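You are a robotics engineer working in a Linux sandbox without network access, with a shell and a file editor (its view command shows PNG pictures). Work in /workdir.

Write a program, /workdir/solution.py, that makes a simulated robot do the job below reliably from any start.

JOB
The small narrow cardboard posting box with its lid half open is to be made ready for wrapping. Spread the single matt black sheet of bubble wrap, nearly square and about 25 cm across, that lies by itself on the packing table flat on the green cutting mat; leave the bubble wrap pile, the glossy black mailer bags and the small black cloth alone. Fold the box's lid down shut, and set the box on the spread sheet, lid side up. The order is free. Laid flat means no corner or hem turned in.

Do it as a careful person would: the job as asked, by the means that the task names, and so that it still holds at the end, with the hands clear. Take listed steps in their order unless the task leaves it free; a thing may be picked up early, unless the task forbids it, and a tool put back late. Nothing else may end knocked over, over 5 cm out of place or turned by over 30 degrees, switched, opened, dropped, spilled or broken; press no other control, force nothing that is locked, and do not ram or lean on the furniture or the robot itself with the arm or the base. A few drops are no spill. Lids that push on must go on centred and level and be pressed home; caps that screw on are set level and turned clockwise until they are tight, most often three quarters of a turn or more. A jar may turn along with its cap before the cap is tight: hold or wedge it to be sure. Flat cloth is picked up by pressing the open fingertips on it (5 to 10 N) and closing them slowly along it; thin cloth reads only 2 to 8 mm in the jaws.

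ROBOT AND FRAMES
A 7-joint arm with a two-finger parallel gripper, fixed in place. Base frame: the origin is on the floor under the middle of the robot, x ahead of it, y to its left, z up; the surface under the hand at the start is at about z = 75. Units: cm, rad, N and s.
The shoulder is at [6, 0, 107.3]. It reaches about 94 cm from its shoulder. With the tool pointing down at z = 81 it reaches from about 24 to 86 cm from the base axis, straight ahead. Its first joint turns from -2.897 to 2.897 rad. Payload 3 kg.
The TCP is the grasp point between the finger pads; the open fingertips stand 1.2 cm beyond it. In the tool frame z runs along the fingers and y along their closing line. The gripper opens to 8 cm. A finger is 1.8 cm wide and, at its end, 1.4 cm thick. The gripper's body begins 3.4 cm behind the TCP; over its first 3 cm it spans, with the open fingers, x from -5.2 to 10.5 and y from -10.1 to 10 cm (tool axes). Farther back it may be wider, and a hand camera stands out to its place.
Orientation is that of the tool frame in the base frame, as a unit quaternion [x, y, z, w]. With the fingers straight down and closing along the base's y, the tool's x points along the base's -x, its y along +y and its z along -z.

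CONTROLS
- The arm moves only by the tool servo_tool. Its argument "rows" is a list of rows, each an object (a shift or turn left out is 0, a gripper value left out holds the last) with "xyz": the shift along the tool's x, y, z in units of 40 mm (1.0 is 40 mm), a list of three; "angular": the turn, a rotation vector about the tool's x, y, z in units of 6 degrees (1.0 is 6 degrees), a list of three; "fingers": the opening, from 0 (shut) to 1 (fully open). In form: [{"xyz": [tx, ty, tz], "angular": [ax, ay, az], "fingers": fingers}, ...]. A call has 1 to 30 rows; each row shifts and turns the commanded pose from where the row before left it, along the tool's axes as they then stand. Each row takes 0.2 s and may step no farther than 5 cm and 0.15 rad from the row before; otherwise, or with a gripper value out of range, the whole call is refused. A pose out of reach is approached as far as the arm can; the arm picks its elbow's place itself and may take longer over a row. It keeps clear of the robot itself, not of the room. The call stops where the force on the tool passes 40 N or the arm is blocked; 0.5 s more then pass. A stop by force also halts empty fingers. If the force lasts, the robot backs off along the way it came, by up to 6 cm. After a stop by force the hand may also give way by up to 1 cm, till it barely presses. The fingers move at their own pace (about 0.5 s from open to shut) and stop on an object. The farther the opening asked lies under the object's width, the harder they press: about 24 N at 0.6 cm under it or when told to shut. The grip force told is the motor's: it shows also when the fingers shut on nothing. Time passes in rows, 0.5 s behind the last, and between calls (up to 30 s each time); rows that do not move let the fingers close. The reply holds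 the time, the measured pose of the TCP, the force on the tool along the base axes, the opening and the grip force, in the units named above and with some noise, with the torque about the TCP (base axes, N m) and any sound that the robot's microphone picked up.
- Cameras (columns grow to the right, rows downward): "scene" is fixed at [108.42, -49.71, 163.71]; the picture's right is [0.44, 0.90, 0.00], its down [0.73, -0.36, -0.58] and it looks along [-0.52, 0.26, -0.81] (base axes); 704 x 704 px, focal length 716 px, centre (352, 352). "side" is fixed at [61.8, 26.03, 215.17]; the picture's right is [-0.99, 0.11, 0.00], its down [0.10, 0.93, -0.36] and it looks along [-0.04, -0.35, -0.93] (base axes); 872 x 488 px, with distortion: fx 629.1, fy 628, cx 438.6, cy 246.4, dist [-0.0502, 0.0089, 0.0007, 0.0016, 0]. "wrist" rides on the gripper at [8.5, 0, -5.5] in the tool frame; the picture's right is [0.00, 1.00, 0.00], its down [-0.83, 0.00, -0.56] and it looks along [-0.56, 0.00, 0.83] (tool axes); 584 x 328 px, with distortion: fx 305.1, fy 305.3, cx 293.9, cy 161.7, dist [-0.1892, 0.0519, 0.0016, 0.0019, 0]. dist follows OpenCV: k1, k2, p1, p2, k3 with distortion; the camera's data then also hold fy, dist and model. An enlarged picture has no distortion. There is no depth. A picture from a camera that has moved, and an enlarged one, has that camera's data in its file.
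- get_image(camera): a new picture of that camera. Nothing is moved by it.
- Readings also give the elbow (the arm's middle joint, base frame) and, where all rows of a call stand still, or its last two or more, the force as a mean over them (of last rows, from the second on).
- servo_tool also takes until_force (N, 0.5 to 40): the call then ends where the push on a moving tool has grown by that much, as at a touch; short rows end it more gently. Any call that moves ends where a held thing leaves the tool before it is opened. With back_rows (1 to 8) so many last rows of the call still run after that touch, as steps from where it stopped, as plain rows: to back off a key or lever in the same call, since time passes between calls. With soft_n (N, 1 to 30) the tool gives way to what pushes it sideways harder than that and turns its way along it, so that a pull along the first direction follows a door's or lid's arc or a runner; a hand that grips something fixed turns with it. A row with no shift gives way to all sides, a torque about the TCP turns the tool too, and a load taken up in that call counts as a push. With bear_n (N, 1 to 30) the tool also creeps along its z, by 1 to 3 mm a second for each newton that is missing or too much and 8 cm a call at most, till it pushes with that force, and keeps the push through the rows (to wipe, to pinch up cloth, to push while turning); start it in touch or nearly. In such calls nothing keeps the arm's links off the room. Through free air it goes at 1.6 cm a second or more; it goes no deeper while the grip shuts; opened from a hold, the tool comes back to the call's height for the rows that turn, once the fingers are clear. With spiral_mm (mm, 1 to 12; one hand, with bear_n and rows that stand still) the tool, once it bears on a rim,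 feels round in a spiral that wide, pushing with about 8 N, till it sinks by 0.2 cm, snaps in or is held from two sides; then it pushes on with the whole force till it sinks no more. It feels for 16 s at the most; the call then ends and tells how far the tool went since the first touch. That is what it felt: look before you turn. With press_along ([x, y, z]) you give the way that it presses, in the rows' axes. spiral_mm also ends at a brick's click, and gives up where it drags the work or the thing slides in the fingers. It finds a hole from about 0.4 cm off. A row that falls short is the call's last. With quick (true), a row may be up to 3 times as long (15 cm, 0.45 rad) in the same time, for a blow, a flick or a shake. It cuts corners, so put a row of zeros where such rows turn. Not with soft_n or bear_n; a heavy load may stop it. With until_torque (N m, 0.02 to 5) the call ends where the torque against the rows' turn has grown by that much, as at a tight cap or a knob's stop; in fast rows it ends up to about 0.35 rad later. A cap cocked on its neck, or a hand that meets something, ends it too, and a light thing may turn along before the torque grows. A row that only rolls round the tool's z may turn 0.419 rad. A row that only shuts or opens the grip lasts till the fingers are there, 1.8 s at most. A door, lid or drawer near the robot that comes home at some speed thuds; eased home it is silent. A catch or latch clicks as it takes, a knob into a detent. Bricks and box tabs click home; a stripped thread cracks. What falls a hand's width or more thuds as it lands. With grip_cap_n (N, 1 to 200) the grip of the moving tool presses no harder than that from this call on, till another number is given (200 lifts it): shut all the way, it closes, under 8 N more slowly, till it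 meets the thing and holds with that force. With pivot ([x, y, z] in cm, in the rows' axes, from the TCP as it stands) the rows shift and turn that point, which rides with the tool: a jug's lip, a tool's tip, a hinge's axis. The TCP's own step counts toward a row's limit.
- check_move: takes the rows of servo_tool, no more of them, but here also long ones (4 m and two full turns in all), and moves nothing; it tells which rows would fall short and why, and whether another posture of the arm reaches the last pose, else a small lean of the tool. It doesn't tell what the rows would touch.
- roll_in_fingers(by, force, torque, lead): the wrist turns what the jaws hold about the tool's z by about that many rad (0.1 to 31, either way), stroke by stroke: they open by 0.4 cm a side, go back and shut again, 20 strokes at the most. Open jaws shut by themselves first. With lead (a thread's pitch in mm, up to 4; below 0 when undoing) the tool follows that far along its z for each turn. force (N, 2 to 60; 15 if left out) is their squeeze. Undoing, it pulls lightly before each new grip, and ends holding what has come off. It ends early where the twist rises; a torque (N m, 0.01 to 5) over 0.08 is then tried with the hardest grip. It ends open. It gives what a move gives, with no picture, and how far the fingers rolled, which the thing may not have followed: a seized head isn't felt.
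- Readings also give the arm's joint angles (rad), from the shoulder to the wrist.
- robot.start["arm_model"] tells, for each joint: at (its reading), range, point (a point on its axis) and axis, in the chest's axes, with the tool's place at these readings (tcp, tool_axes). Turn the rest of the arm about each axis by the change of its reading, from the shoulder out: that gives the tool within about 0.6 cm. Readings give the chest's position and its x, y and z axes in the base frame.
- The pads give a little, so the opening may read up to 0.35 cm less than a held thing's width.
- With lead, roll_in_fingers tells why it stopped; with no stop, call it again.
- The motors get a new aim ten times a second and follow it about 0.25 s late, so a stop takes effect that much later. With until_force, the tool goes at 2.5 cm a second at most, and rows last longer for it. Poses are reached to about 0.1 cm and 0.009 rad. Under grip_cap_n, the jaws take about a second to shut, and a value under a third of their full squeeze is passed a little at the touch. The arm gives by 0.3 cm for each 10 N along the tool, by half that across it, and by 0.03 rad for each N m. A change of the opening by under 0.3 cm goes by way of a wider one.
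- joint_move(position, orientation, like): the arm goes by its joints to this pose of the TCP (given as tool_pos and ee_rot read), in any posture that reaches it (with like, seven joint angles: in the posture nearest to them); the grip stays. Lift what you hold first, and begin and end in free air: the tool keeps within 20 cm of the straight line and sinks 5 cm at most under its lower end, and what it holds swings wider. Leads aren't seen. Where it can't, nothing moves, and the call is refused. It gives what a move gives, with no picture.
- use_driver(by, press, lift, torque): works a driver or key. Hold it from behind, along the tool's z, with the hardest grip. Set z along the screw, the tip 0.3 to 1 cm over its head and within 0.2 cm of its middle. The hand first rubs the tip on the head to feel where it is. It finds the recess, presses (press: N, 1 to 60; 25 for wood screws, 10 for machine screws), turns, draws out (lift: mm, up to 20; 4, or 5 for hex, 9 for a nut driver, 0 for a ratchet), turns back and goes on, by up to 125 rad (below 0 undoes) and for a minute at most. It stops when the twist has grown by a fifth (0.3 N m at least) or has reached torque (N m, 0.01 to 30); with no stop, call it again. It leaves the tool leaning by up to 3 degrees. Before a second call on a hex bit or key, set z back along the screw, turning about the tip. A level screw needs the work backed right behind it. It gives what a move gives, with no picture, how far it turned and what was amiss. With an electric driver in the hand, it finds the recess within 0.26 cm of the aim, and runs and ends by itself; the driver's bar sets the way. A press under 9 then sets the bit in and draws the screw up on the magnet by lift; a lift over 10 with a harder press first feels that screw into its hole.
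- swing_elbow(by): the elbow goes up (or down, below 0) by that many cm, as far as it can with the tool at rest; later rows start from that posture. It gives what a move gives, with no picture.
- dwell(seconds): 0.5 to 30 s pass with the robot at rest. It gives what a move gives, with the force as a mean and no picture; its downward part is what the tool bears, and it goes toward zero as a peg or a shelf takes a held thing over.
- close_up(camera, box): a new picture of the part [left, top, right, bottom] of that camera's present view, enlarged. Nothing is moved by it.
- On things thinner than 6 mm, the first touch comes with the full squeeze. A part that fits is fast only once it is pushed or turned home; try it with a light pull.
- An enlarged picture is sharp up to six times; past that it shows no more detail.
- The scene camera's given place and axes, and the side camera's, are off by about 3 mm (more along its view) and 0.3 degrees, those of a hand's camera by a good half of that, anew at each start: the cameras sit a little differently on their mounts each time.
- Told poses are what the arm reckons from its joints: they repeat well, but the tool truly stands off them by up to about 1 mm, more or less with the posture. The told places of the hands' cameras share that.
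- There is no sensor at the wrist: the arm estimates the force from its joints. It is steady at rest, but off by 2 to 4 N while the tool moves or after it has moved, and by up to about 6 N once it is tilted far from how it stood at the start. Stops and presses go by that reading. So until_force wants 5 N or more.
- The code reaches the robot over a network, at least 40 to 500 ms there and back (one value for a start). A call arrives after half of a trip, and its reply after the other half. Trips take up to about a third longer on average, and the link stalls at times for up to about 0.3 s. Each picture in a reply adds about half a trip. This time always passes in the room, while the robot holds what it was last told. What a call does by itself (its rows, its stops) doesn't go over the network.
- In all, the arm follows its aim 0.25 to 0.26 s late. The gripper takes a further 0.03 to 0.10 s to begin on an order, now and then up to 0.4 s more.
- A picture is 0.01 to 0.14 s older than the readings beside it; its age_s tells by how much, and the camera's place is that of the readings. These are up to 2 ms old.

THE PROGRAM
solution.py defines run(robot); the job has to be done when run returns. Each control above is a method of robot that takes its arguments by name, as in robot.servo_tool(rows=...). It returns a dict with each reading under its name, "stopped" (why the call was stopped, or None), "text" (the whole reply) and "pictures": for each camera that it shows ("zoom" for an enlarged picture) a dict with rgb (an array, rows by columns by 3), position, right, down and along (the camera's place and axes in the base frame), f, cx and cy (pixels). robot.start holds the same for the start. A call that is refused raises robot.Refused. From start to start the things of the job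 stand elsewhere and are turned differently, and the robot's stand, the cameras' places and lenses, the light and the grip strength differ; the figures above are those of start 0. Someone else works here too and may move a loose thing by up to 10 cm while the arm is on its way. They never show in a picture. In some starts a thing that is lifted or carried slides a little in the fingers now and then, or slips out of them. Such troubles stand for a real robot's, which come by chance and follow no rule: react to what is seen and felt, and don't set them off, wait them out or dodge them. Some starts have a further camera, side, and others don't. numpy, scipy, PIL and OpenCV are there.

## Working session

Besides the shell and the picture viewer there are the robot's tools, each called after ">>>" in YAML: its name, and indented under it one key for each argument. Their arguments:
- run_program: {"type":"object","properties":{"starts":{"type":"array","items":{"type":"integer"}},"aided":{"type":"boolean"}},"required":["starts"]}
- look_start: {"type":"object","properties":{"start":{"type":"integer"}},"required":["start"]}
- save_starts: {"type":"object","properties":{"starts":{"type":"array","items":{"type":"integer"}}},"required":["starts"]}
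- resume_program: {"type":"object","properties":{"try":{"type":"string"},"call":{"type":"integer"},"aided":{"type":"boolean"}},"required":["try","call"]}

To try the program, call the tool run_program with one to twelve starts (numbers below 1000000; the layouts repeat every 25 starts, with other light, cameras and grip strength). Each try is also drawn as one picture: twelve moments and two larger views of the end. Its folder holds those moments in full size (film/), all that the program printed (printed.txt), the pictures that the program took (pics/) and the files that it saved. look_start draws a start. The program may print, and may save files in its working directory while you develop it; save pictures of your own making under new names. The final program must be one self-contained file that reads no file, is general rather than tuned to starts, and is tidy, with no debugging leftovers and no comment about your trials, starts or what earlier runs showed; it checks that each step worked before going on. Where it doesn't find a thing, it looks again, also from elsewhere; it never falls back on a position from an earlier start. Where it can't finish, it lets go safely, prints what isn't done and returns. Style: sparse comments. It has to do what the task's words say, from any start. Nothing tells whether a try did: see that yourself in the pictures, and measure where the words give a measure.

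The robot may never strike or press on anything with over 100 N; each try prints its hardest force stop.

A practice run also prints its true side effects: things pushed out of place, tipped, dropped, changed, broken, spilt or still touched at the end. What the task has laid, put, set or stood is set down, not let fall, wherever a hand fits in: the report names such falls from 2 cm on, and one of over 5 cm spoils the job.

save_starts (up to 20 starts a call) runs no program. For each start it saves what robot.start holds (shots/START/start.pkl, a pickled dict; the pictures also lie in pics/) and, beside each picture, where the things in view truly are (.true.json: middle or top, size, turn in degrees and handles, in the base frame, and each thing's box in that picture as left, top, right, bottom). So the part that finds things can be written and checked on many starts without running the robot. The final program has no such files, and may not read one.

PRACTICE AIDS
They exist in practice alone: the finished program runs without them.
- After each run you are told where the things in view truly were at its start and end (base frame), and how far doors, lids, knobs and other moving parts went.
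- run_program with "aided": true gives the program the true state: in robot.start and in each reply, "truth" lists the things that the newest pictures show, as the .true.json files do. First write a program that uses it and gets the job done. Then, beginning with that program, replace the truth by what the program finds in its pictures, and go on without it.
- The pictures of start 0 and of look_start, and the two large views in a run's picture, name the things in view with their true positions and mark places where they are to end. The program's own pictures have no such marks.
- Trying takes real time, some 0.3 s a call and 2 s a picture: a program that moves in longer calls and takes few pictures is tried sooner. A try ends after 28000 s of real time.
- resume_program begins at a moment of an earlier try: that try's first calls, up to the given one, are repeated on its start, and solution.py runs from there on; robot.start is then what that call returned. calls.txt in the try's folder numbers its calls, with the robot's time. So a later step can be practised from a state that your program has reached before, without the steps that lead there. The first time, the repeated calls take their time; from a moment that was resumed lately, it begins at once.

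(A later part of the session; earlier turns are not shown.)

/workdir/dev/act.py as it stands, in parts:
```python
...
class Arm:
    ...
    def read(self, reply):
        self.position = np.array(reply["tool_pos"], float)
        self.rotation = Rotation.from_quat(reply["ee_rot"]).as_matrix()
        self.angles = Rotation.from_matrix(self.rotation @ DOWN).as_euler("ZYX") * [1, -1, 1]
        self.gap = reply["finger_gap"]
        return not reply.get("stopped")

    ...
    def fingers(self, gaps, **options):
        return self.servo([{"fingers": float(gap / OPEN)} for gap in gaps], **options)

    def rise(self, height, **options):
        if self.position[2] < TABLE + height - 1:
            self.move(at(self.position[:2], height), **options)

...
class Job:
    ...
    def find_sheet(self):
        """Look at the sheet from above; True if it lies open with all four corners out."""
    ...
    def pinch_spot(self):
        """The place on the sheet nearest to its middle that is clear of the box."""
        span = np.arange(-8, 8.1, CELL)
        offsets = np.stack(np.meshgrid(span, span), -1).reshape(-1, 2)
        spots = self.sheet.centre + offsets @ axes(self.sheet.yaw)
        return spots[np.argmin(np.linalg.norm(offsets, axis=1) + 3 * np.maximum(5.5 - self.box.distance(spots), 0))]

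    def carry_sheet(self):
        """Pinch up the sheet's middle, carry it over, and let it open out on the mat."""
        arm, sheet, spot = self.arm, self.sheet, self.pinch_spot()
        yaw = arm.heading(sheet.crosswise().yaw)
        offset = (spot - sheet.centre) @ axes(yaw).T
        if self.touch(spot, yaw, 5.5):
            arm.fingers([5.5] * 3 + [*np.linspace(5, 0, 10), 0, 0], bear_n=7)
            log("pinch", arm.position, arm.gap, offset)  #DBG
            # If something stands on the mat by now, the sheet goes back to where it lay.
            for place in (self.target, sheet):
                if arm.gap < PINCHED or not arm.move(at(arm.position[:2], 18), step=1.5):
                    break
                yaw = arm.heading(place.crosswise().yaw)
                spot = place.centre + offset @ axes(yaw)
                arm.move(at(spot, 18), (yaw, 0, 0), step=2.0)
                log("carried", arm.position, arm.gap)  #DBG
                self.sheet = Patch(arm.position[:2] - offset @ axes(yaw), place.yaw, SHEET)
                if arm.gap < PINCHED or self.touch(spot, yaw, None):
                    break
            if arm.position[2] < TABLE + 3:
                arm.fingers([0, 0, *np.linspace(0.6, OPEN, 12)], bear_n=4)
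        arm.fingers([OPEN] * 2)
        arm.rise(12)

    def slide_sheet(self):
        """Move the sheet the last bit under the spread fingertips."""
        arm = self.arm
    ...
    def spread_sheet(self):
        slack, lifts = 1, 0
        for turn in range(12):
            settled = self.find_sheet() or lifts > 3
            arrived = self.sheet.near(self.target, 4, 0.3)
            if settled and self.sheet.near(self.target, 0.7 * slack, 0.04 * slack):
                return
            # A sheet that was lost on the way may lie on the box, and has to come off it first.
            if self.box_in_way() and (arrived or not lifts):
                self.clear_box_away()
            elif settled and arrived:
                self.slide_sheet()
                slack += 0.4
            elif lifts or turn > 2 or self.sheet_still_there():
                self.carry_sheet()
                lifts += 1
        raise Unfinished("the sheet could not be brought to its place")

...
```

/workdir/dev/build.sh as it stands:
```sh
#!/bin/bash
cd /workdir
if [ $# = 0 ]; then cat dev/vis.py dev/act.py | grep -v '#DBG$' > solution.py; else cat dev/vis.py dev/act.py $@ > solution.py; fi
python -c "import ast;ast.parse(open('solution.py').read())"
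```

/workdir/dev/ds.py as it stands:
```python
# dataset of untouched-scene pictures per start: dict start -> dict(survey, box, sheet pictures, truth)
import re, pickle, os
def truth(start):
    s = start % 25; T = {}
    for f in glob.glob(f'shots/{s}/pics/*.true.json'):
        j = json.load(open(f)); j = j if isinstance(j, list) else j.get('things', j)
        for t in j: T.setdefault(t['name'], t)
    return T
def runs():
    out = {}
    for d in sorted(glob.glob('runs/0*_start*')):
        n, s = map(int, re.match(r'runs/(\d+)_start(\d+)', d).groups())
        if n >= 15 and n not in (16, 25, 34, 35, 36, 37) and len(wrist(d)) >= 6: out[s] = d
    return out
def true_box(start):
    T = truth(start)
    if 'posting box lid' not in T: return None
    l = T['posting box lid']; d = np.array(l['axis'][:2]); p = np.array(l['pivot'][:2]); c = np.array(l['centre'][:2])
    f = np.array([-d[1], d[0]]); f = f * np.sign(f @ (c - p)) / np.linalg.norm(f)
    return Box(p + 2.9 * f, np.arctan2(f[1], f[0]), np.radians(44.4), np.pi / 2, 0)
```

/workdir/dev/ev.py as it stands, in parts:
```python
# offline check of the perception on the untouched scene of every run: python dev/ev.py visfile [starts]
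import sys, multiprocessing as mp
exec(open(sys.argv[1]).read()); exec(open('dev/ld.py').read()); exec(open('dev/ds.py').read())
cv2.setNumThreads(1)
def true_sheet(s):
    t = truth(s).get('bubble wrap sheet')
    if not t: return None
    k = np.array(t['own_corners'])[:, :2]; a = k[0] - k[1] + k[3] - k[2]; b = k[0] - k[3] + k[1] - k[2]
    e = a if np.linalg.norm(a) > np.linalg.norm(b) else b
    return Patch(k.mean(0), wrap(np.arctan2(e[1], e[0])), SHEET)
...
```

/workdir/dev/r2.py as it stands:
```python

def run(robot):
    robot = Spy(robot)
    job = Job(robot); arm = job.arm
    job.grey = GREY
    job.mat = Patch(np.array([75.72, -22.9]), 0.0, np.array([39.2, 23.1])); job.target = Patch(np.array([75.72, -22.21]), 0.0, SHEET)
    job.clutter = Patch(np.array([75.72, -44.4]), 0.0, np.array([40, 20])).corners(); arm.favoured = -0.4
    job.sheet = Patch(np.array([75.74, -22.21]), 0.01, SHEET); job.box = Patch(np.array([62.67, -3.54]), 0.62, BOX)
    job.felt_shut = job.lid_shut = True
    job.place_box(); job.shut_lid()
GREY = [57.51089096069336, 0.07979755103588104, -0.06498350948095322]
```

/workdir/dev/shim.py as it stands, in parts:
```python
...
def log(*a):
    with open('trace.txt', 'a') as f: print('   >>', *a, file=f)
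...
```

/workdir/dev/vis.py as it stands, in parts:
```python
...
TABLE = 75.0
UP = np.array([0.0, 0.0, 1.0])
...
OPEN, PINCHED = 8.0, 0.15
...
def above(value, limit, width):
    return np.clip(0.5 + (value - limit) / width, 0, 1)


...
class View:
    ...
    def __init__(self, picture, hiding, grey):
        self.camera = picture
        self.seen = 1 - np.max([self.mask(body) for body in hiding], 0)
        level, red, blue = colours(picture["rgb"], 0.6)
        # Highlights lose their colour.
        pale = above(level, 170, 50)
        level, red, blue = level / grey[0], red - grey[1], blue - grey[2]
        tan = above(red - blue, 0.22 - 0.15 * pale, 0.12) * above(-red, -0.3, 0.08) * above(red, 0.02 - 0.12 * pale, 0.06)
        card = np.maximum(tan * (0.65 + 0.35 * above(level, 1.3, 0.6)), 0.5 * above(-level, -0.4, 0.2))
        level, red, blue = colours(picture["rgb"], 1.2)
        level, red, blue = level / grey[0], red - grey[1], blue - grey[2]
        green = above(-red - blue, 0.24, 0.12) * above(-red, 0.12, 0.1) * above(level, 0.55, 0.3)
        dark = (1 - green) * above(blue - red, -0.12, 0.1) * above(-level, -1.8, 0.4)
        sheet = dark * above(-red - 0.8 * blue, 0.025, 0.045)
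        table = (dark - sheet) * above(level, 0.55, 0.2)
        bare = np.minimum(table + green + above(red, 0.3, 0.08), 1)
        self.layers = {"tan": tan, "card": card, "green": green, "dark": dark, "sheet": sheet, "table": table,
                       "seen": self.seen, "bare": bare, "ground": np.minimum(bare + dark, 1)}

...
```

View /workdir/pics/m.png

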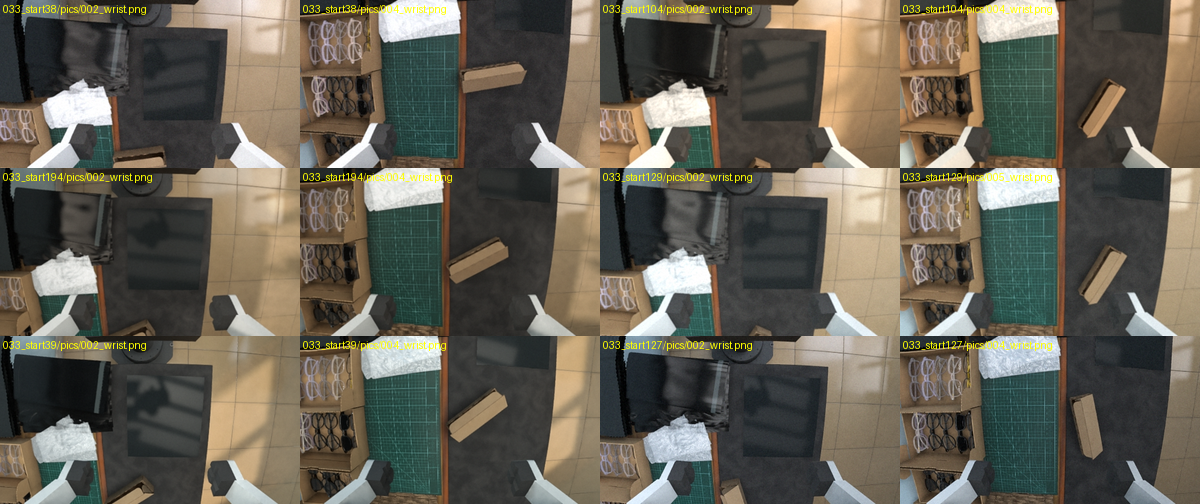

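```bash
cd /workdir
python - <<'E'
s=open('dev/ev.py').read()
if 'GAIN' not in s:
    s=s.replace("cv2.setNumThreads(1)\n","""cv2.setNumThreads(1)
_load = load
def load(f):
    p = _load(f); g = np.array(eval(os.environ.get('GAIN', '[1,1,1]')))
    p['rgb'] = np.clip(p['rgb'] * g + np.random.default_rng(0).normal(0, float(os.environ.get('NOISE', 0)), p['rgb'].shape), 0, 255).round().astype(np.uint8); return p
""")
    open('dev/ev.py','w').write(s)
E
short(){ sed 's/  */ /g; s/mat \(0\...\) \[[^]]*\] \[[^]]*\]/mat \1/; s/ g 0\... 0\...//'; }
echo bright; GAIN='[1.12,1.12,1.12]' python dev/ev.py dev/vis.py 73 5 63 | short
echo brightblue; GAIN='[1.05,1.12,1.25]' python dev/ev.py dev/vis.py 73 5 | short
echo dark; GAIN='[.75,.75,.75]' NOISE=3 python dev/ev.py dev/vis.py 3 39 58 79 | short
echo warm; GAIN='[1.12,1,.87]' python dev/ev.py dev/vis.py 122 70 | short
cat > dev/fault_grip.py <<'E'

_move = Arm.move
_count = [0]
def shallow(self, points, *a, **k):
    if sys._getframe(1).f_code.co_name == 'carry_box' and k.get('until_force') == 10:
        _count[0] += 1
        if _count[0] in SHALLOW:
            points = points + UP * SHALLOW[_count[0]]; log('FAULT shallow grip', SHALLOW[_count[0]])
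    return _move(self, points, *a, **k)
Arm.move = shallow
SHALLOW = {2: 2.2, 3: 1.1}
E
dev/build.sh dev/shim.py dev/r2.py dev/fault_grip.py
```

```text
bright
 5 lvl 83 | sheet 0.91 e0.0 | box 0.98 e0.8 | mat 0.89 | top 0.96 e0.24 -0.1 lid 47 flap 84 c 0.88 hov 0.94 e0.29 | over 0.89 e0.06 0.1 [25.4 22.8] fill 1.00 low e0.12 0.1
 63 lvl 83 | sheet 0.83 e0.5 | box 0.97 e0.6 | mat 0.79 | top 0.98 e0.29 0.5 lid 42 flap 95 c 0.84 hov 0.85 e0.32 | over 0.88 e0.52 0.4 [24.8 22.3] fill 1.00 low e0.50 0.3
 73 lvl 79 | sheet 0.88 e0.5 | box 0.84 e1.5 | mat 0.89 | top 0.96 e0.25 -0.0 lid 43 flap 92 c 0.72 hov 0.94 e0.28
brightblue
 5 lvl 83 | sheet 0.91 e0.0 | box 0.98 e0.8 | mat 0.89 | top 0.96 e0.24 -0.1 lid 47 flap 84 c 0.88 hov 0.94 e0.32 | over 0.88 e0.07 0.2 [25.4 22.8] fill 1.00 low e0.12 0.1
 73 lvl 79 | sheet 0.88 e0.5 | box 0.95 e0.7 | mat 0.89 | top 0.96 e0.25 -0.0 lid 43 flap 92 c 0.72 hov 0.94 e0.28
dark
 3 lvl 34 | sheet 0.53 e0.7 | box 0.96 e1.0 | mat 0.89 | top 0.97 e0.28 -0.3 lid 45 flap 91 c 0.88 hov 0.91 e0.12 | over 0.50 e0.35 -0.5 [25. 22.5] fill 0.97 low e0.26 -0.1
 39 lvl 45 | sheet 0.41 e0.5 | box 0.97 e0.4 | mat 0.88 | top 0.95 e0.22 0.1 lid 47 flap 88 c 0.76 hov 0.81 e0.09 | over 0.50 e0.04 0.5 [25.2 22.5] fill 0.98 low e0.09 -0.2
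 58 lvl 43 | sheet 0.41 e0.5 | box 1.00 e0.9 | mat 0.87 | top 0.98 e0.15 -0.2 lid 47 flap 90 c 0.72 hov 0.86 e0.21 | over 0.48 e0.04 0.4 [25.2 22.4] fill 0.98 low e0.15 -0.4
 79 lvl 45 | sheet 0.48 e0.0 | box 0.97 e0.8 | mat 0.91 | top 0.92 e0.21 -0.1 lid 49 flap 86 c 0.77 hov 0.76 e0.29 | over 0.47 e0.12 0.1 [25.4 22.8] fill 0.96 low e0.04 -0.1
warm
 70 lvl 50 | sheet 0.90 e0.5 | box 0.98 e0.2 | mat 0.89 | top 0.95 e0.02 0.0 lid 46 flap 87 c 0.84 hov 0.83 e0.09
 122 lvl 57 | sheet 0.82 e0.7 | box 0.96 e1.2 | mat 0.89 | top 0.95 e0.12 -0.2 lid 47 flap 89 c 0.88 hov 0.94 e0.10 | over 0.83 e0.12 -0.0 [25.3 22.9] fill 1.00 low e0.09 0.1
```

>>> resume_program:
  try: "033_start122"
  call: 57
  aided: true

```text
start 122: the program ran to its end; ended at 181 s after 51 calls; force stops 0; side effects: none; picture: runs/036_start122/film.png
truly, at the start (base frame, cm): bubble wrap sheet middle [41.0, 11.0, 75.2], its own corners [[53.7, 22.0, 75.2], [28.7, 22.5, 75.2], [28.3, 0.0, 75.2], [53.3, -0.5, 75.2]], 100% lying open; cutting mat top [77.0, -22.0, 75.2], turned 180.0 degrees; posting box lid middle [61.5, -1.9, 80.7], turned to 45.6 degrees (shut 90.0, open 0.0); posting box middle [62.0, -2.7, 75.1], turned -54.0 degrees; tuck flap middle [63.2, -4.3, 81.7], turned to 90.0 degrees (shut 0.0, open 105.0); lid ear middle [55.7, -7.4, 79.4], turned to 90.0 degrees (shut 0.0, open 90.0); corner tab middle [54.6, -6.4, 76.9], turned to 90.0 degrees (shut 0.0, open 90.0); corner tab middle [56.2, -8.6, 76.9], turned to 90.0 degrees (shut 0.0, open 90.0); box near end wall middle [55.2, -7.6, 76.6], turned to 90.0 degrees (shut 0.0, open 90.0); box back wall middle [60.3, -0.3, 76.9], turned to 90.0 degrees (shut 0.0, open 90.0); lid ear middle [68.5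, 1.9, 79.4], turned to 90.0 degrees (shut 0.0, open 90.0); box front wall middle [63.7, -5.1, 76.8], turned to 90.0 degrees (shut 0.0, open 90.0); corner tab middle [67.8, 3.2, 76.9], turned to 90.0 degrees (shut 0.0, open 90.0); corner tab middle [69.4, 1.0, 76.9], turned to 90.0 degrees (shut 0.0, open 90.0); box far end wall middle [68.8, 2.2, 76.6], turned to 90.0 degrees (shut 0.0, open 90.0); clear plastic bag middle [51.3, -21.1, 75.3], its own corners [[54.8, -10.5, 75.5], [45.7, -11.4, 75.1], [47.8, -32.3, 75.1], [57.0, -31.4, 75.5]], 100% lying open
truly, at the end (base frame, cm): bubble wrap sheet middle [75.8, -22.0, 75.4], its own corners [[88.2, -10.6, 75.4], [63.2, -10.8, 75.4], [63.4, -33.3, 75.4], [88.4, -33.1, 75.4]], 100% lying open; cutting mat top [77.0, -22.0, 75.2], turned 180.0 degrees; posting box lid middle [76.0, -22.3, 79.3], turned to 90.0 degrees (shut 90.0, open 0.0); posting box middle [75.9, -22.3, 75.7], turned -180.0 degrees; tuck flap middle [73.5, -22.3, 78.0], turned to 104.7 degrees (shut 0.0, open 105.0); clear plastic bag middle [51.3, -21.1, 75.3], its own corners [[54.8, -10.5, 75.5], [45.7, -11.4, 75.1], [47.8, -32.3, 75.1], [57.0, -31.4, 75.5]], 100% lying open; box front wall middle [72.9, -22.3, 77.4], turned to 90.0 degrees (shut 0.0, open 90.0); clear plastic bag middle [48.5, -21.3, 75.8], its own corners [[50.9, -10.4, 75.9], [42.0, -12.3, 76.2], [46.2, -32.8, 75.3], [55.2, -30.9, 75.9]], 100% lying open; clear plastic bag middle [48.7, -21.6, 75.5], its own corners [[49.2, -10.4, 75.4], [40.8, -13.8, 76.4], [48.2, -33.2, 75.3], [56.7, -30.0, 75.9]], 100% lying open; clear plastic bag middle [48.2, -25.1, 76.1], its own corners [[47.5, -14.0, 76.1], [39.5, -18.2, 76.5], [49.1, -36.7, 76.1], [57.2, -32.5, 76.2]], 100%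 lying open; box near end wall middle [75.8, -13.9, 77.2], turned to 90.0 degrees (shut 0.0, open 90.0); brown rectangular glasses middle [55.8, -36.8, 76.8], turned -180.0 degrees; cutting mat middle [73.5, -25.9, 75.1], turned 180.0 degrees; right temple arm middle [56.4, -37.3, 76.3], turned to 87.7 degrees (shut 88.0, open 0.0); box back wall middle [78.8, -22.3, 77.5], turned to 90.0 degrees (shut 0.0, open 90.0); box far end wall middle [75.9, -30.7, 77.2], turned to 90.0 degrees (shut 0.0, open 90.0)
truly, parts that move: posting box lid turns from 90 (shut) to 0 (open) degrees: 45.6 at the start, 45.6 to 90 on the way, 90 at the end; tuck flap turns from 0 (shut) to 105 (open) degrees: 90 at the start, 90 to 105 on the way, 104.7 at the end; lid ear turns from 0 (shut) to 90 (open) degrees: 90 at the start, 90 to 90 on the way, 90 at the end; corner tab turns from 0 (shut) to 90 (open) degrees: 90 at the start, 90 to 90 on the way, 90 at the end; corner tab turns from 0 (shut) to 90 (open) degrees: 90 at the start, 90 to 90 on the way, 90 at the end; box near end wall turns from 0 (shut) to 90 (open) degrees: 90 at the start, 90 to 90 on the way, 90 at the end; box back wall turns from 0 (shut) to 90 (open) degrees: 90 at the start, 90 to 90 on the way, 90 at the end; lid ear turns from 0 (shut) to 90 (open) degrees: 90 at the start, 90 to 90 on the way, 90 at the end
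```

```bash
cd /workdir && grep -v "move look\|PIC find_box\|track" runs/036_start122/trace.txt | sed 's/sheet \[.*//' | cut -c1-130 | head -40
```

```text
1 move shallow 109.8 [60.63, -5.03, 92.26] [-0.3, -1.8, 0.7] 8.0 None []
3 move shallow 111.9 [66.21, -12.1, 98.28] [-0.2, -1.2, 0.2] 8.0 None []
5 move shallow 114.3 [51.62, 8.3, 98.28] [1.0, -0.7, 0.7] 8.0 None []
   >> box [62.68 -3.54] [-54.1   2.7  94.2] [0.93, 0.9, 0.91]
7 move shallow 118.2 [62.72, -3.6, 83.01] [0.2, -1.4, 0.3] 8.0 None []
8 PIC under_hand  pivot [60.9, -1.1, 78.7] {'tuck flap': 105.0} 
9 move shallow 121.7 [62.68, -3.61, 76.99] [-1.0, -0.9, 1.7] 8.0 None []
10 fingers carry_box 125.0 [62.62, -3.59, 76.92] [-0.7, 0.2, 1.0] 6.08 None []
11 move shallow 126.5 [62.65, -3.51, 80.96] [0.6, -0.4, -0.2] 6.08 None []
12 PIC box_in_hand  pivot [61.0, -1.1, 82.7] {'tuck flap': 105.0} 
   >> sag -0.02 0.76
13 move shallow 128.5 [64.57, -6.22, 80.86] [-0.2, 0.1, 0.5] 6.08 None []
14 PIC box_in_hand  pivot [63.7, -3.4, 82.6] {'tuck flap': 105.0} 
   >> sag -0.01 0.63
15 move shallow 130.7 [66.39, -8.81, 80.91] [0.0, 0.2, 0.5] 6.08 None []
16 PIC box_in_hand  pivot [66.4, -5.9, 82.7] {'tuck flap': 105.0} 
   >> sag -0.06 0.52
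17 move shallow 132.6 [68.32, -11.56, 80.9] [-0.5, 1.2, 0.4] 6.08 None []
18 PIC box_in_hand  pivot [69.3, -8.8, 82.6] {'tuck flap': 105.0} 
   >> sag 0.02 0.56
19 move shallow 134.6 [70.15, -14.24, 80.86] [-1.0, 0.7, 0.3] 6.08 None []
20 PIC box_in_hand  pivot [71.9, -11.9, 82.6] {'tuck flap': 104.9} 
   >> sag -0.09 0.51
21 move shallow 136.8 [71.89, -16.83, 80.93] [-0.8, -0.5, -0.3] 6.08 None []
22 PIC box_in_hand  pivot [74.3, -15.2, 82.7] {'tuck flap': 104.9} 
   >> sag -0.04 0.49
23 move shallow 138.8 [73.95, -19.58, 80.91] [-0.7, 0.2, 0.1] 6.08 None []
24 PIC box_in_hand  pivot [76.8, -18.7, 82.7] {'tuck flap': 104.9} 
   >> sag -0.03 0.51
25 move shallow 140.7 [75.74, -22.28, 80.89] [-0.5, 0.0, 0.1] 6.08 None []
26 PIC box_in_hand  pivot [78.7, -22.3, 82.7] {'tuck flap': 104.9} 
   >> sag -0.04 0.49
27 move shallow 144.5 [75.77, -22.21, 77.48] [-0.5, 0.6, 0.5] 6.11 stopped in row 13: the force on the tool changed by as much as 
   >> set down [ 75.77 -22.21  77.48] 6.11
28 fingers carry_box 146.1 [75.79, -22.21, 77.5] [-0.6, 0.1, 0.4] 8.0 None []
29 move shallow 148.2 [75.78, -22.2, 86.99] [0.1, 0.2, -0.5] 8.0 None []
30 move shallow 149.4 [75.63, -19.84, 92.28] [0.8, -0.8, -0.1] 8.0 None []
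32 move shallow 151.7 [82.51, -20.09, 96.8] [-0.4, -0.5, 0.5] 8.0 None []
34 move shallow 154.7 [59.65, -20.35, 98.31] [0.9, -1.0, 0.8] 8.0 None []
   >> box [ 75.87 -22.25] [-179.4    0.    94.1] [0.77, 0.78, 0.9]
```

```bash
cd /workdir && grep -H "set down" runs/0[123]*_start*/trace.txt | awk '{z=$(NF-1); gsub(/\]/,"",z); if (z+0>78.5 && $NF>5.5) print}' | cut -c1-110
python - <<'E'
s=open('dev/vis.py').read()
s=s.replace('''        sheet = dark * above(-red - 0.8 * blue, 0.025, 0.045)
''','''        # The sheet is faintly greener than the table, in warm light and in cool.
        sheet = dark * above(cv2.GaussianBlur(-red - 0.8 * blue, (0, 0), 2), 0.025, 0.045)
''')
open('dev/vis_b.py','w').write(s)
E
short(){ sed 's/  */ /g; s/| box.*| over/| over/'; }
echo dark; GAIN='[.75,.75,.75]' NOISE=3 python dev/ev.py dev/vis_b.py 3 39 58 79 | short
echo plain; python dev/ev.py dev/vis_b.py 3 39 58 79 49 65 127 38 63 70 | short
sed -i 's/SHALLOW = .*/SHALLOW = {1: 2.0, 2: 1.1}/' dev/fault_grip.py; dev/build.sh dev/shim.py dev/r2.py dev/fault_grip.py
```

```text
runs/021_start17/trace.txt:   >> set down [ 75.54 -21.71  80.36] 5.59
runs/033_start171/trace.txt:   >> set down [ 75.65 -27.    79.38] 6.06
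runs/033_start194/trace.txt:   >> set down [ 76.26 -21.8   79.88] 6.05
dark
 3 lvl 34 | sheet 0.77 e0.7 | over 0.74 e0.38 -0.1 [25.1 22.5] fill 0.97 low e0.25 -0.1
 39 lvl 45 | sheet 0.56 e0.5 | over 0.67 e0.04 -0.1 [25.2 22.7] fill 0.99 low e0.10 -0.1
 58 lvl 43 | sheet 0.57 e0.5 | over 0.65 e0.09 0.4 [25.4 22.5] fill 0.99 low e0.13 -0.1
 79 lvl 45 | sheet 0.66 e0.0 | over 0.65 e0.09 0.3 [25.5 23. ] fill 0.94 low e0.04 -0.0
plain
 3 lvl 44 | sheet 0.96 e0.7 | over 0.97 e0.37 -0.0 [25.2 22.6] fill 1.00 low e0.28 0.0
 38 lvl 53 | sheet 0.89 e0.0 | over 0.89 e0.22 0.2 [25.3 22.7] fill 1.00 low e0.26 0.4
 39 lvl 59 | sheet 0.72 e0.7 | over 0.83 e0.04 0.3 [25.4 22.7] fill 1.00 low e0.06 0.2
 49 lvl 55 | sheet 0.84 e1.1 | over 0.88 e0.62 0.2 [25.4 22.8] fill 1.00 low e0.58 0.2
 58 lvl 56 | sheet 0.72 e0.5 | over 0.82 e0.12 0.3 [25.3 22.5] fill 1.00 low e0.14 -0.0
 63 lvl 74 | sheet 0.87 e0.7 | over 0.91 e0.50 0.4 [24.9 22.3] fill 1.00 low e0.48 0.2
 65 lvl 52 | sheet 0.89 e0.7 | over 0.90 e0.41 -0.3 [25.3 22.6] fill 1.00 low e0.28 -0.3
 70 lvl 50 | sheet 0.92 e0.5 | box 0.98 e0.2 | mat 0.89 [ 75.9 -22.8] [39.4 23.3] g 0.09 0.87 | top 0.95 e0.02 0.0 lid 46 flap 87 c 0.84 hov 0.83 e0.11
 79 lvl 59 | sheet 0.82 e0.0 | over 0.81 e0.07 0.2 [25.5 22.9] fill 1.00 low e0.06 0.2
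 127 lvl 51 | sheet 0.87 e0.0 | over 0.91 e0.09 0.1 [25.1 22.7] fill 0.98 low e0.09 0.1
```

>>> resume_program:
  try: "033_start122"
  call: 57
  aided: true

```text
start 122: the program ran to its end; ended at 226 s after 81 calls; force stops 0; side effects: none; picture: runs/037_start122/film.png
truly, at the start (base frame, cm): bubble wrap sheet middle [41.0, 11.0, 75.2], its own corners [[53.7, 22.0, 75.2], [28.7, 22.5, 75.2], [28.3, 0.0, 75.2], [53.3, -0.5, 75.2]], 100% lying open; cutting mat top [77.0, -22.0, 75.2], turned 180.0 degrees; posting box lid middle [61.5, -1.9, 80.7], turned to 45.6 degrees (shut 90.0, open 0.0); posting box middle [62.0, -2.7, 75.1], turned -54.0 degrees; tuck flap middle [63.2, -4.3, 81.7], turned to 90.0 degrees (shut 0.0, open 105.0); lid ear middle [55.7, -7.4, 79.4], turned to 90.0 degrees (shut 0.0, open 90.0); corner tab middle [54.6, -6.4, 76.9], turned to 90.0 degrees (shut 0.0, open 90.0); corner tab middle [56.2, -8.6, 76.9], turned to 90.0 degrees (shut 0.0, open 90.0); box near end wall middle [55.2, -7.6, 76.6], turned to 90.0 degrees (shut 0.0, open 90.0); box back wall middle [60.3, -0.3, 76.9], turned to 90.0 degrees (shut 0.0, open 90.0); lid ear middle [68.5, 1.9, 79.4], turned to 90.0 degrees (shut 0.0, open 90.0); box front wall middle [63.7, -5.1, 76.8], turned to 90.0 degrees (shut 0.0, open 90.0); corner tab middle [67.8, 3.2, 76.9], turned to 90.0 degrees (shut 0.0, open 90.0); corner tab middle [69.4, 1.0, 76.9], turned to 90.0 degrees (shut 0.0, open 90.0); box far end wall middle [68.8, 2.2, 76.6], turned to 90.0 degrees (shut 0.0, open 90.0); clear plastic bag middle [51.3, -21.1, 75.3], its own corners [[54.8, -10.5, 75.5], [45.7, -11.4, 75.1], [47.8, -32.3, 75.1], [57.0, -31.4, 75.5]], 100%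 lying open
truly, at the end (base frame, cm): bubble wrap sheet middle [75.9, -22.0, 75.4], its own corners [[88.2, -10.6, 75.4], [63.2, -10.9, 75.4], [63.5, -33.4, 75.4], [88.5, -33.1, 75.4]], 100% lying open; cutting mat top [77.0, -22.0, 75.2], turned 180.0 degrees; posting box lid middle [76.0, -22.1, 79.3], turned to 90.0 degrees (shut 90.0, open 0.0); posting box middle [75.9, -22.1, 75.7], turned -179.0 degrees; tuck flap middle [73.5, -22.2, 78.0], turned to 104.9 degrees (shut 0.0, open 105.0); clear plastic bag middle [51.3, -21.1, 75.3], its own corners [[54.8, -10.5, 75.5], [45.7, -11.4, 75.1], [47.8, -32.3, 75.1], [57.0, -31.4, 75.5]], 100% lying open; box front wall middle [72.9, -22.2, 77.4], turned to 90.0 degrees (shut 0.0, open 90.0); clear plastic bag middle [48.5, -21.3, 75.8], its own corners [[50.9, -10.4, 75.9], [42.0, -12.3, 76.2], [46.2, -32.8, 75.3], [55.2, -30.9, 75.9]], 100% lying open; clear plastic bag middle [48.7, -21.6, 75.5], its own corners [[49.2, -10.4, 75.4], [40.8, -13.8, 76.4], [48.2, -33.2, 75.3], [56.7, -30.0, 75.9]], 100% lying open; clear plastic bag middle [48.2, -25.1, 76.1], its own corners [[47.5, -14.0, 76.1], [39.5, -18.2, 76.5], [49.1, -36.7, 76.1], [57.2, -32.5, 76.2]], 100% lying open; box near end wall middle [75.8, -13.7, 77.2], turned to 90.0 degrees (shut 0.0, open 90.0); brown rectangular glasses middle [55.8, -36.8, 76.8], turned -180.0 degrees; cutting mat middle [73.5, -25.9, 75.1], turned 180.0 degrees; right temple arm middle [56.4, -37.3, 76.3], turned to 87.7 degrees (shut 88.0, open 0.0); box back wall middle [78.8, -22.1, 77.5], turned to 90.0 degrees (shut 0.0, open 90.0); box far end wall middle [76.0, -30.5, 77.2], turned to 90.0 degrees (shut 0.0, open 90.0)
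truly, parts that move: posting box lid turns from 90 (shut) to 0 (open) degrees: 45.6 at the start, 45.6 to 90 on the way, 90 at the end; tuck flap turns from 0 (shut) to 105 (open) degrees: 90 at the start, 90 to 105 on the way, 104.9 at the end; lid ear turns from 0 (shut) to 90 (open) degrees: 90 at the start, 90 to 90 on the way, 90 at the end; corner tab turns from 0 (shut) to 90 (open) degrees: 90 at the start, 90 to 90 on the way, 90 at the end; corner tab turns from 0 (shut) to 90 (open) degrees: 90 at the start, 90 to 90 on the way, 90 at the end; box near end wall turns from 0 (shut) to 90 (open) degrees: 90 at the start, 90 to 90 on the way, 90 at the end; box back wall turns from 0 (shut) to 90 (open) degrees: 90 at the start, 90 to 90 on the way, 90 at the end; lid ear turns from 0 (shut) to 90 (open) degrees: 90 at the start, 90 to 90 on the way, 90 at the end
```

```bash
cd /workdir && grep -v "move shallow\|PIC find_box\|track" runs/037_start122/trace.txt | sed 's/sheet \[.*//' | cut -c1-110 | head -40
```

```text
   >> box [62.68 -3.54] [-54.2   2.9 106. ] [0.93, 0.89, 0.9]
8 PIC under_hand  pivot [60.9, -1.1, 78.7] {'tuck flap': 105.0} 
   >> FAULT shallow grip 2.0
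10 fingers carry_box 123.9 [62.67, -3.5, 78.9] [-0.7, -0.1, 1.6] 6.08 None []
12 PIC box_in_hand  pivot [60.9, -1.2, 80.7] {'tuck flap': 105.0} 
   >> sag 1.98 0.72
   >> set down [62.67 -3.56 78.93] 6.08
14 fingers carry_box 129.3 [62.68, -3.56, 78.95] [0.5, -0.7, 0.1] 7.98 None []
   >> box [62.68 -3.63] [-54.3   4.  106. ] [0.92, 0.9, 0.89]
23 PIC under_hand  pivot [60.9, -1.2, 78.8] {'tuck flap': 105.0} 
   >> FAULT shallow grip 1.1
25 fingers carry_box 146.9 [62.74, -3.63, 78.02] [-0.8, -0.3, 1.0] 6.08 None []
27 PIC box_in_hand  pivot [60.9, -1.2, 81.8] {'tuck flap': 105.0} 
   >> sag 0.85 0.84
   >> set down [62.69 -3.58 78.02] 6.08
29 fingers carry_box 153.5 [62.68, -3.59, 78.02] [0.1, -0.7, 1.2] 8.0 None []
   >> box [62.67 -3.65] [-54.3   3.8  93. ] [0.93, 0.89, 0.89]
38 PIC under_hand  pivot [60.9, -1.2, 78.8] {'tuck flap': 104.9} 
40 fingers carry_box 171.0 [62.68, -3.68, 77.01] [-0.4, -1.2, 1.4] 6.08 None []
42 PIC box_in_hand  pivot [60.9, -1.2, 82.6] {'tuck flap': 104.9} 
   >> sag -0.15 0.41
44 PIC box_in_hand  pivot [63.7, -3.5, 82.7] {'tuck flap': 104.9} 
   >> sag -0.13 0.51
46 PIC box_in_hand  pivot [66.4, -6.1, 82.7] {'tuck flap': 104.9} 
   >> sag -0.17 0.41
48 PIC box_in_hand  pivot [69.1, -8.8, 82.7] {'tuck flap': 104.9} 
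   >> sag -0.14 0.5
50 PIC box_in_hand  pivot [71.8, -11.8, 82.7] {'tuck flap': 104.9} 
   >> sag -0.1 0.5
52 PIC box_in_hand  pivot [74.4, -15.1, 82.7] {'tuck flap': 104.9} 
   >> sag -0.18 0.51
54 PIC box_in_hand  pivot [76.6, -18.7, 82.8] {'tuck flap': 104.9} 
   >> sag -0.18 0.5
56 PIC box_in_hand  pivot [78.7, -22.1, 82.7] {'tuck flap': 104.9} 
   >> sag -0.15 0.5
   >> set down [ 75.85 -22.19  77.39] 6.12
58 fingers carry_box 192.3 [75.76, -22.15, 77.39] [-0.1, -0.4, -0.2] 8.0 None []
   >> box [ 75.96 -22.08] [  0.7   4.2 106. ] [0.82, 0.83, 0.8]
   >> box [ 75.96 -22.09] [  0.7   4.1 106. ] [0.84, 0.77, 0.84]
   >> press True 5.09
```

```bash
cd /workdir && cp dev/vis_b.py dev/vis.py && python - <<'E'
s=open('dev/act.py').read()
s=s.replace('''        """Pinch up the sheet's middle, carry it over, and let it open out on the mat."""
        arm, sheet, spot = self.arm, self.sheet, self.pinch_spot()
''','''        """Pinch up the sheet's middle, carry it over, and let it open out on the mat; False if it got away."""
        arm, sheet, spot, laid = self.arm, self.sheet, self.pinch_spot(), False
''')
s=s.replace('''            if arm.position[2] < TABLE + 3:
                arm.fingers([0, 0, *np.linspace(0.6, OPEN, 12)], bear_n=4)
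        arm.fingers([OPEN] * 2)
        arm.rise(12)
''','''            if arm.position[2] < TABLE + 3:
                laid = arm.gap > PINCHED
                arm.fingers([0, 0, *np.linspace(0.6, OPEN, 12)], bear_n=4)
        arm.fingers([OPEN] * 2)
        arm.rise(12)
        return laid
''')
s=s.replace('''        slack, lifts = 1, 0
''','''        slack, lifts, laid = 1, 0, True
''').replace('''            settled = self.find_sheet() or lifts > 3
''','''            settled = (self.find_sheet() and laid) or lifts > 3
''').replace('''                self.carry_sheet()
                lifts += 1
''','''                laid = self.carry_sheet()
                lifts += 1
''')
open('dev/act.py','w').write(s)
s=open('dev/vis.py').read()
s=s.replace('''        tan = above(red - blue, 0.22 - 0.15 * pale, 0.12) * above(-red, -0.3, 0.08) * above(red, 0.02 - 0.12 * pale, 0.06)
''','''        tan = above(red - blue, 0.22 - 0.15 * pale, 0.12) * above(red, 0.02 - 0.12 * pale, 0.06)
        tan *= above(-red, -0.3, 0.08)
''')
open('dev/vis.py','w').write(s)
E
sed -i 's/n not in (16, 25, 34, 35, 36, 37)/n not in (16, 25, 34, 35, 36, 37)/' dev/ds.py
dev/build.sh && awk 'length>120' solution.py; dev/build.sh dev/shim.py
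```

```text
(no output)
```

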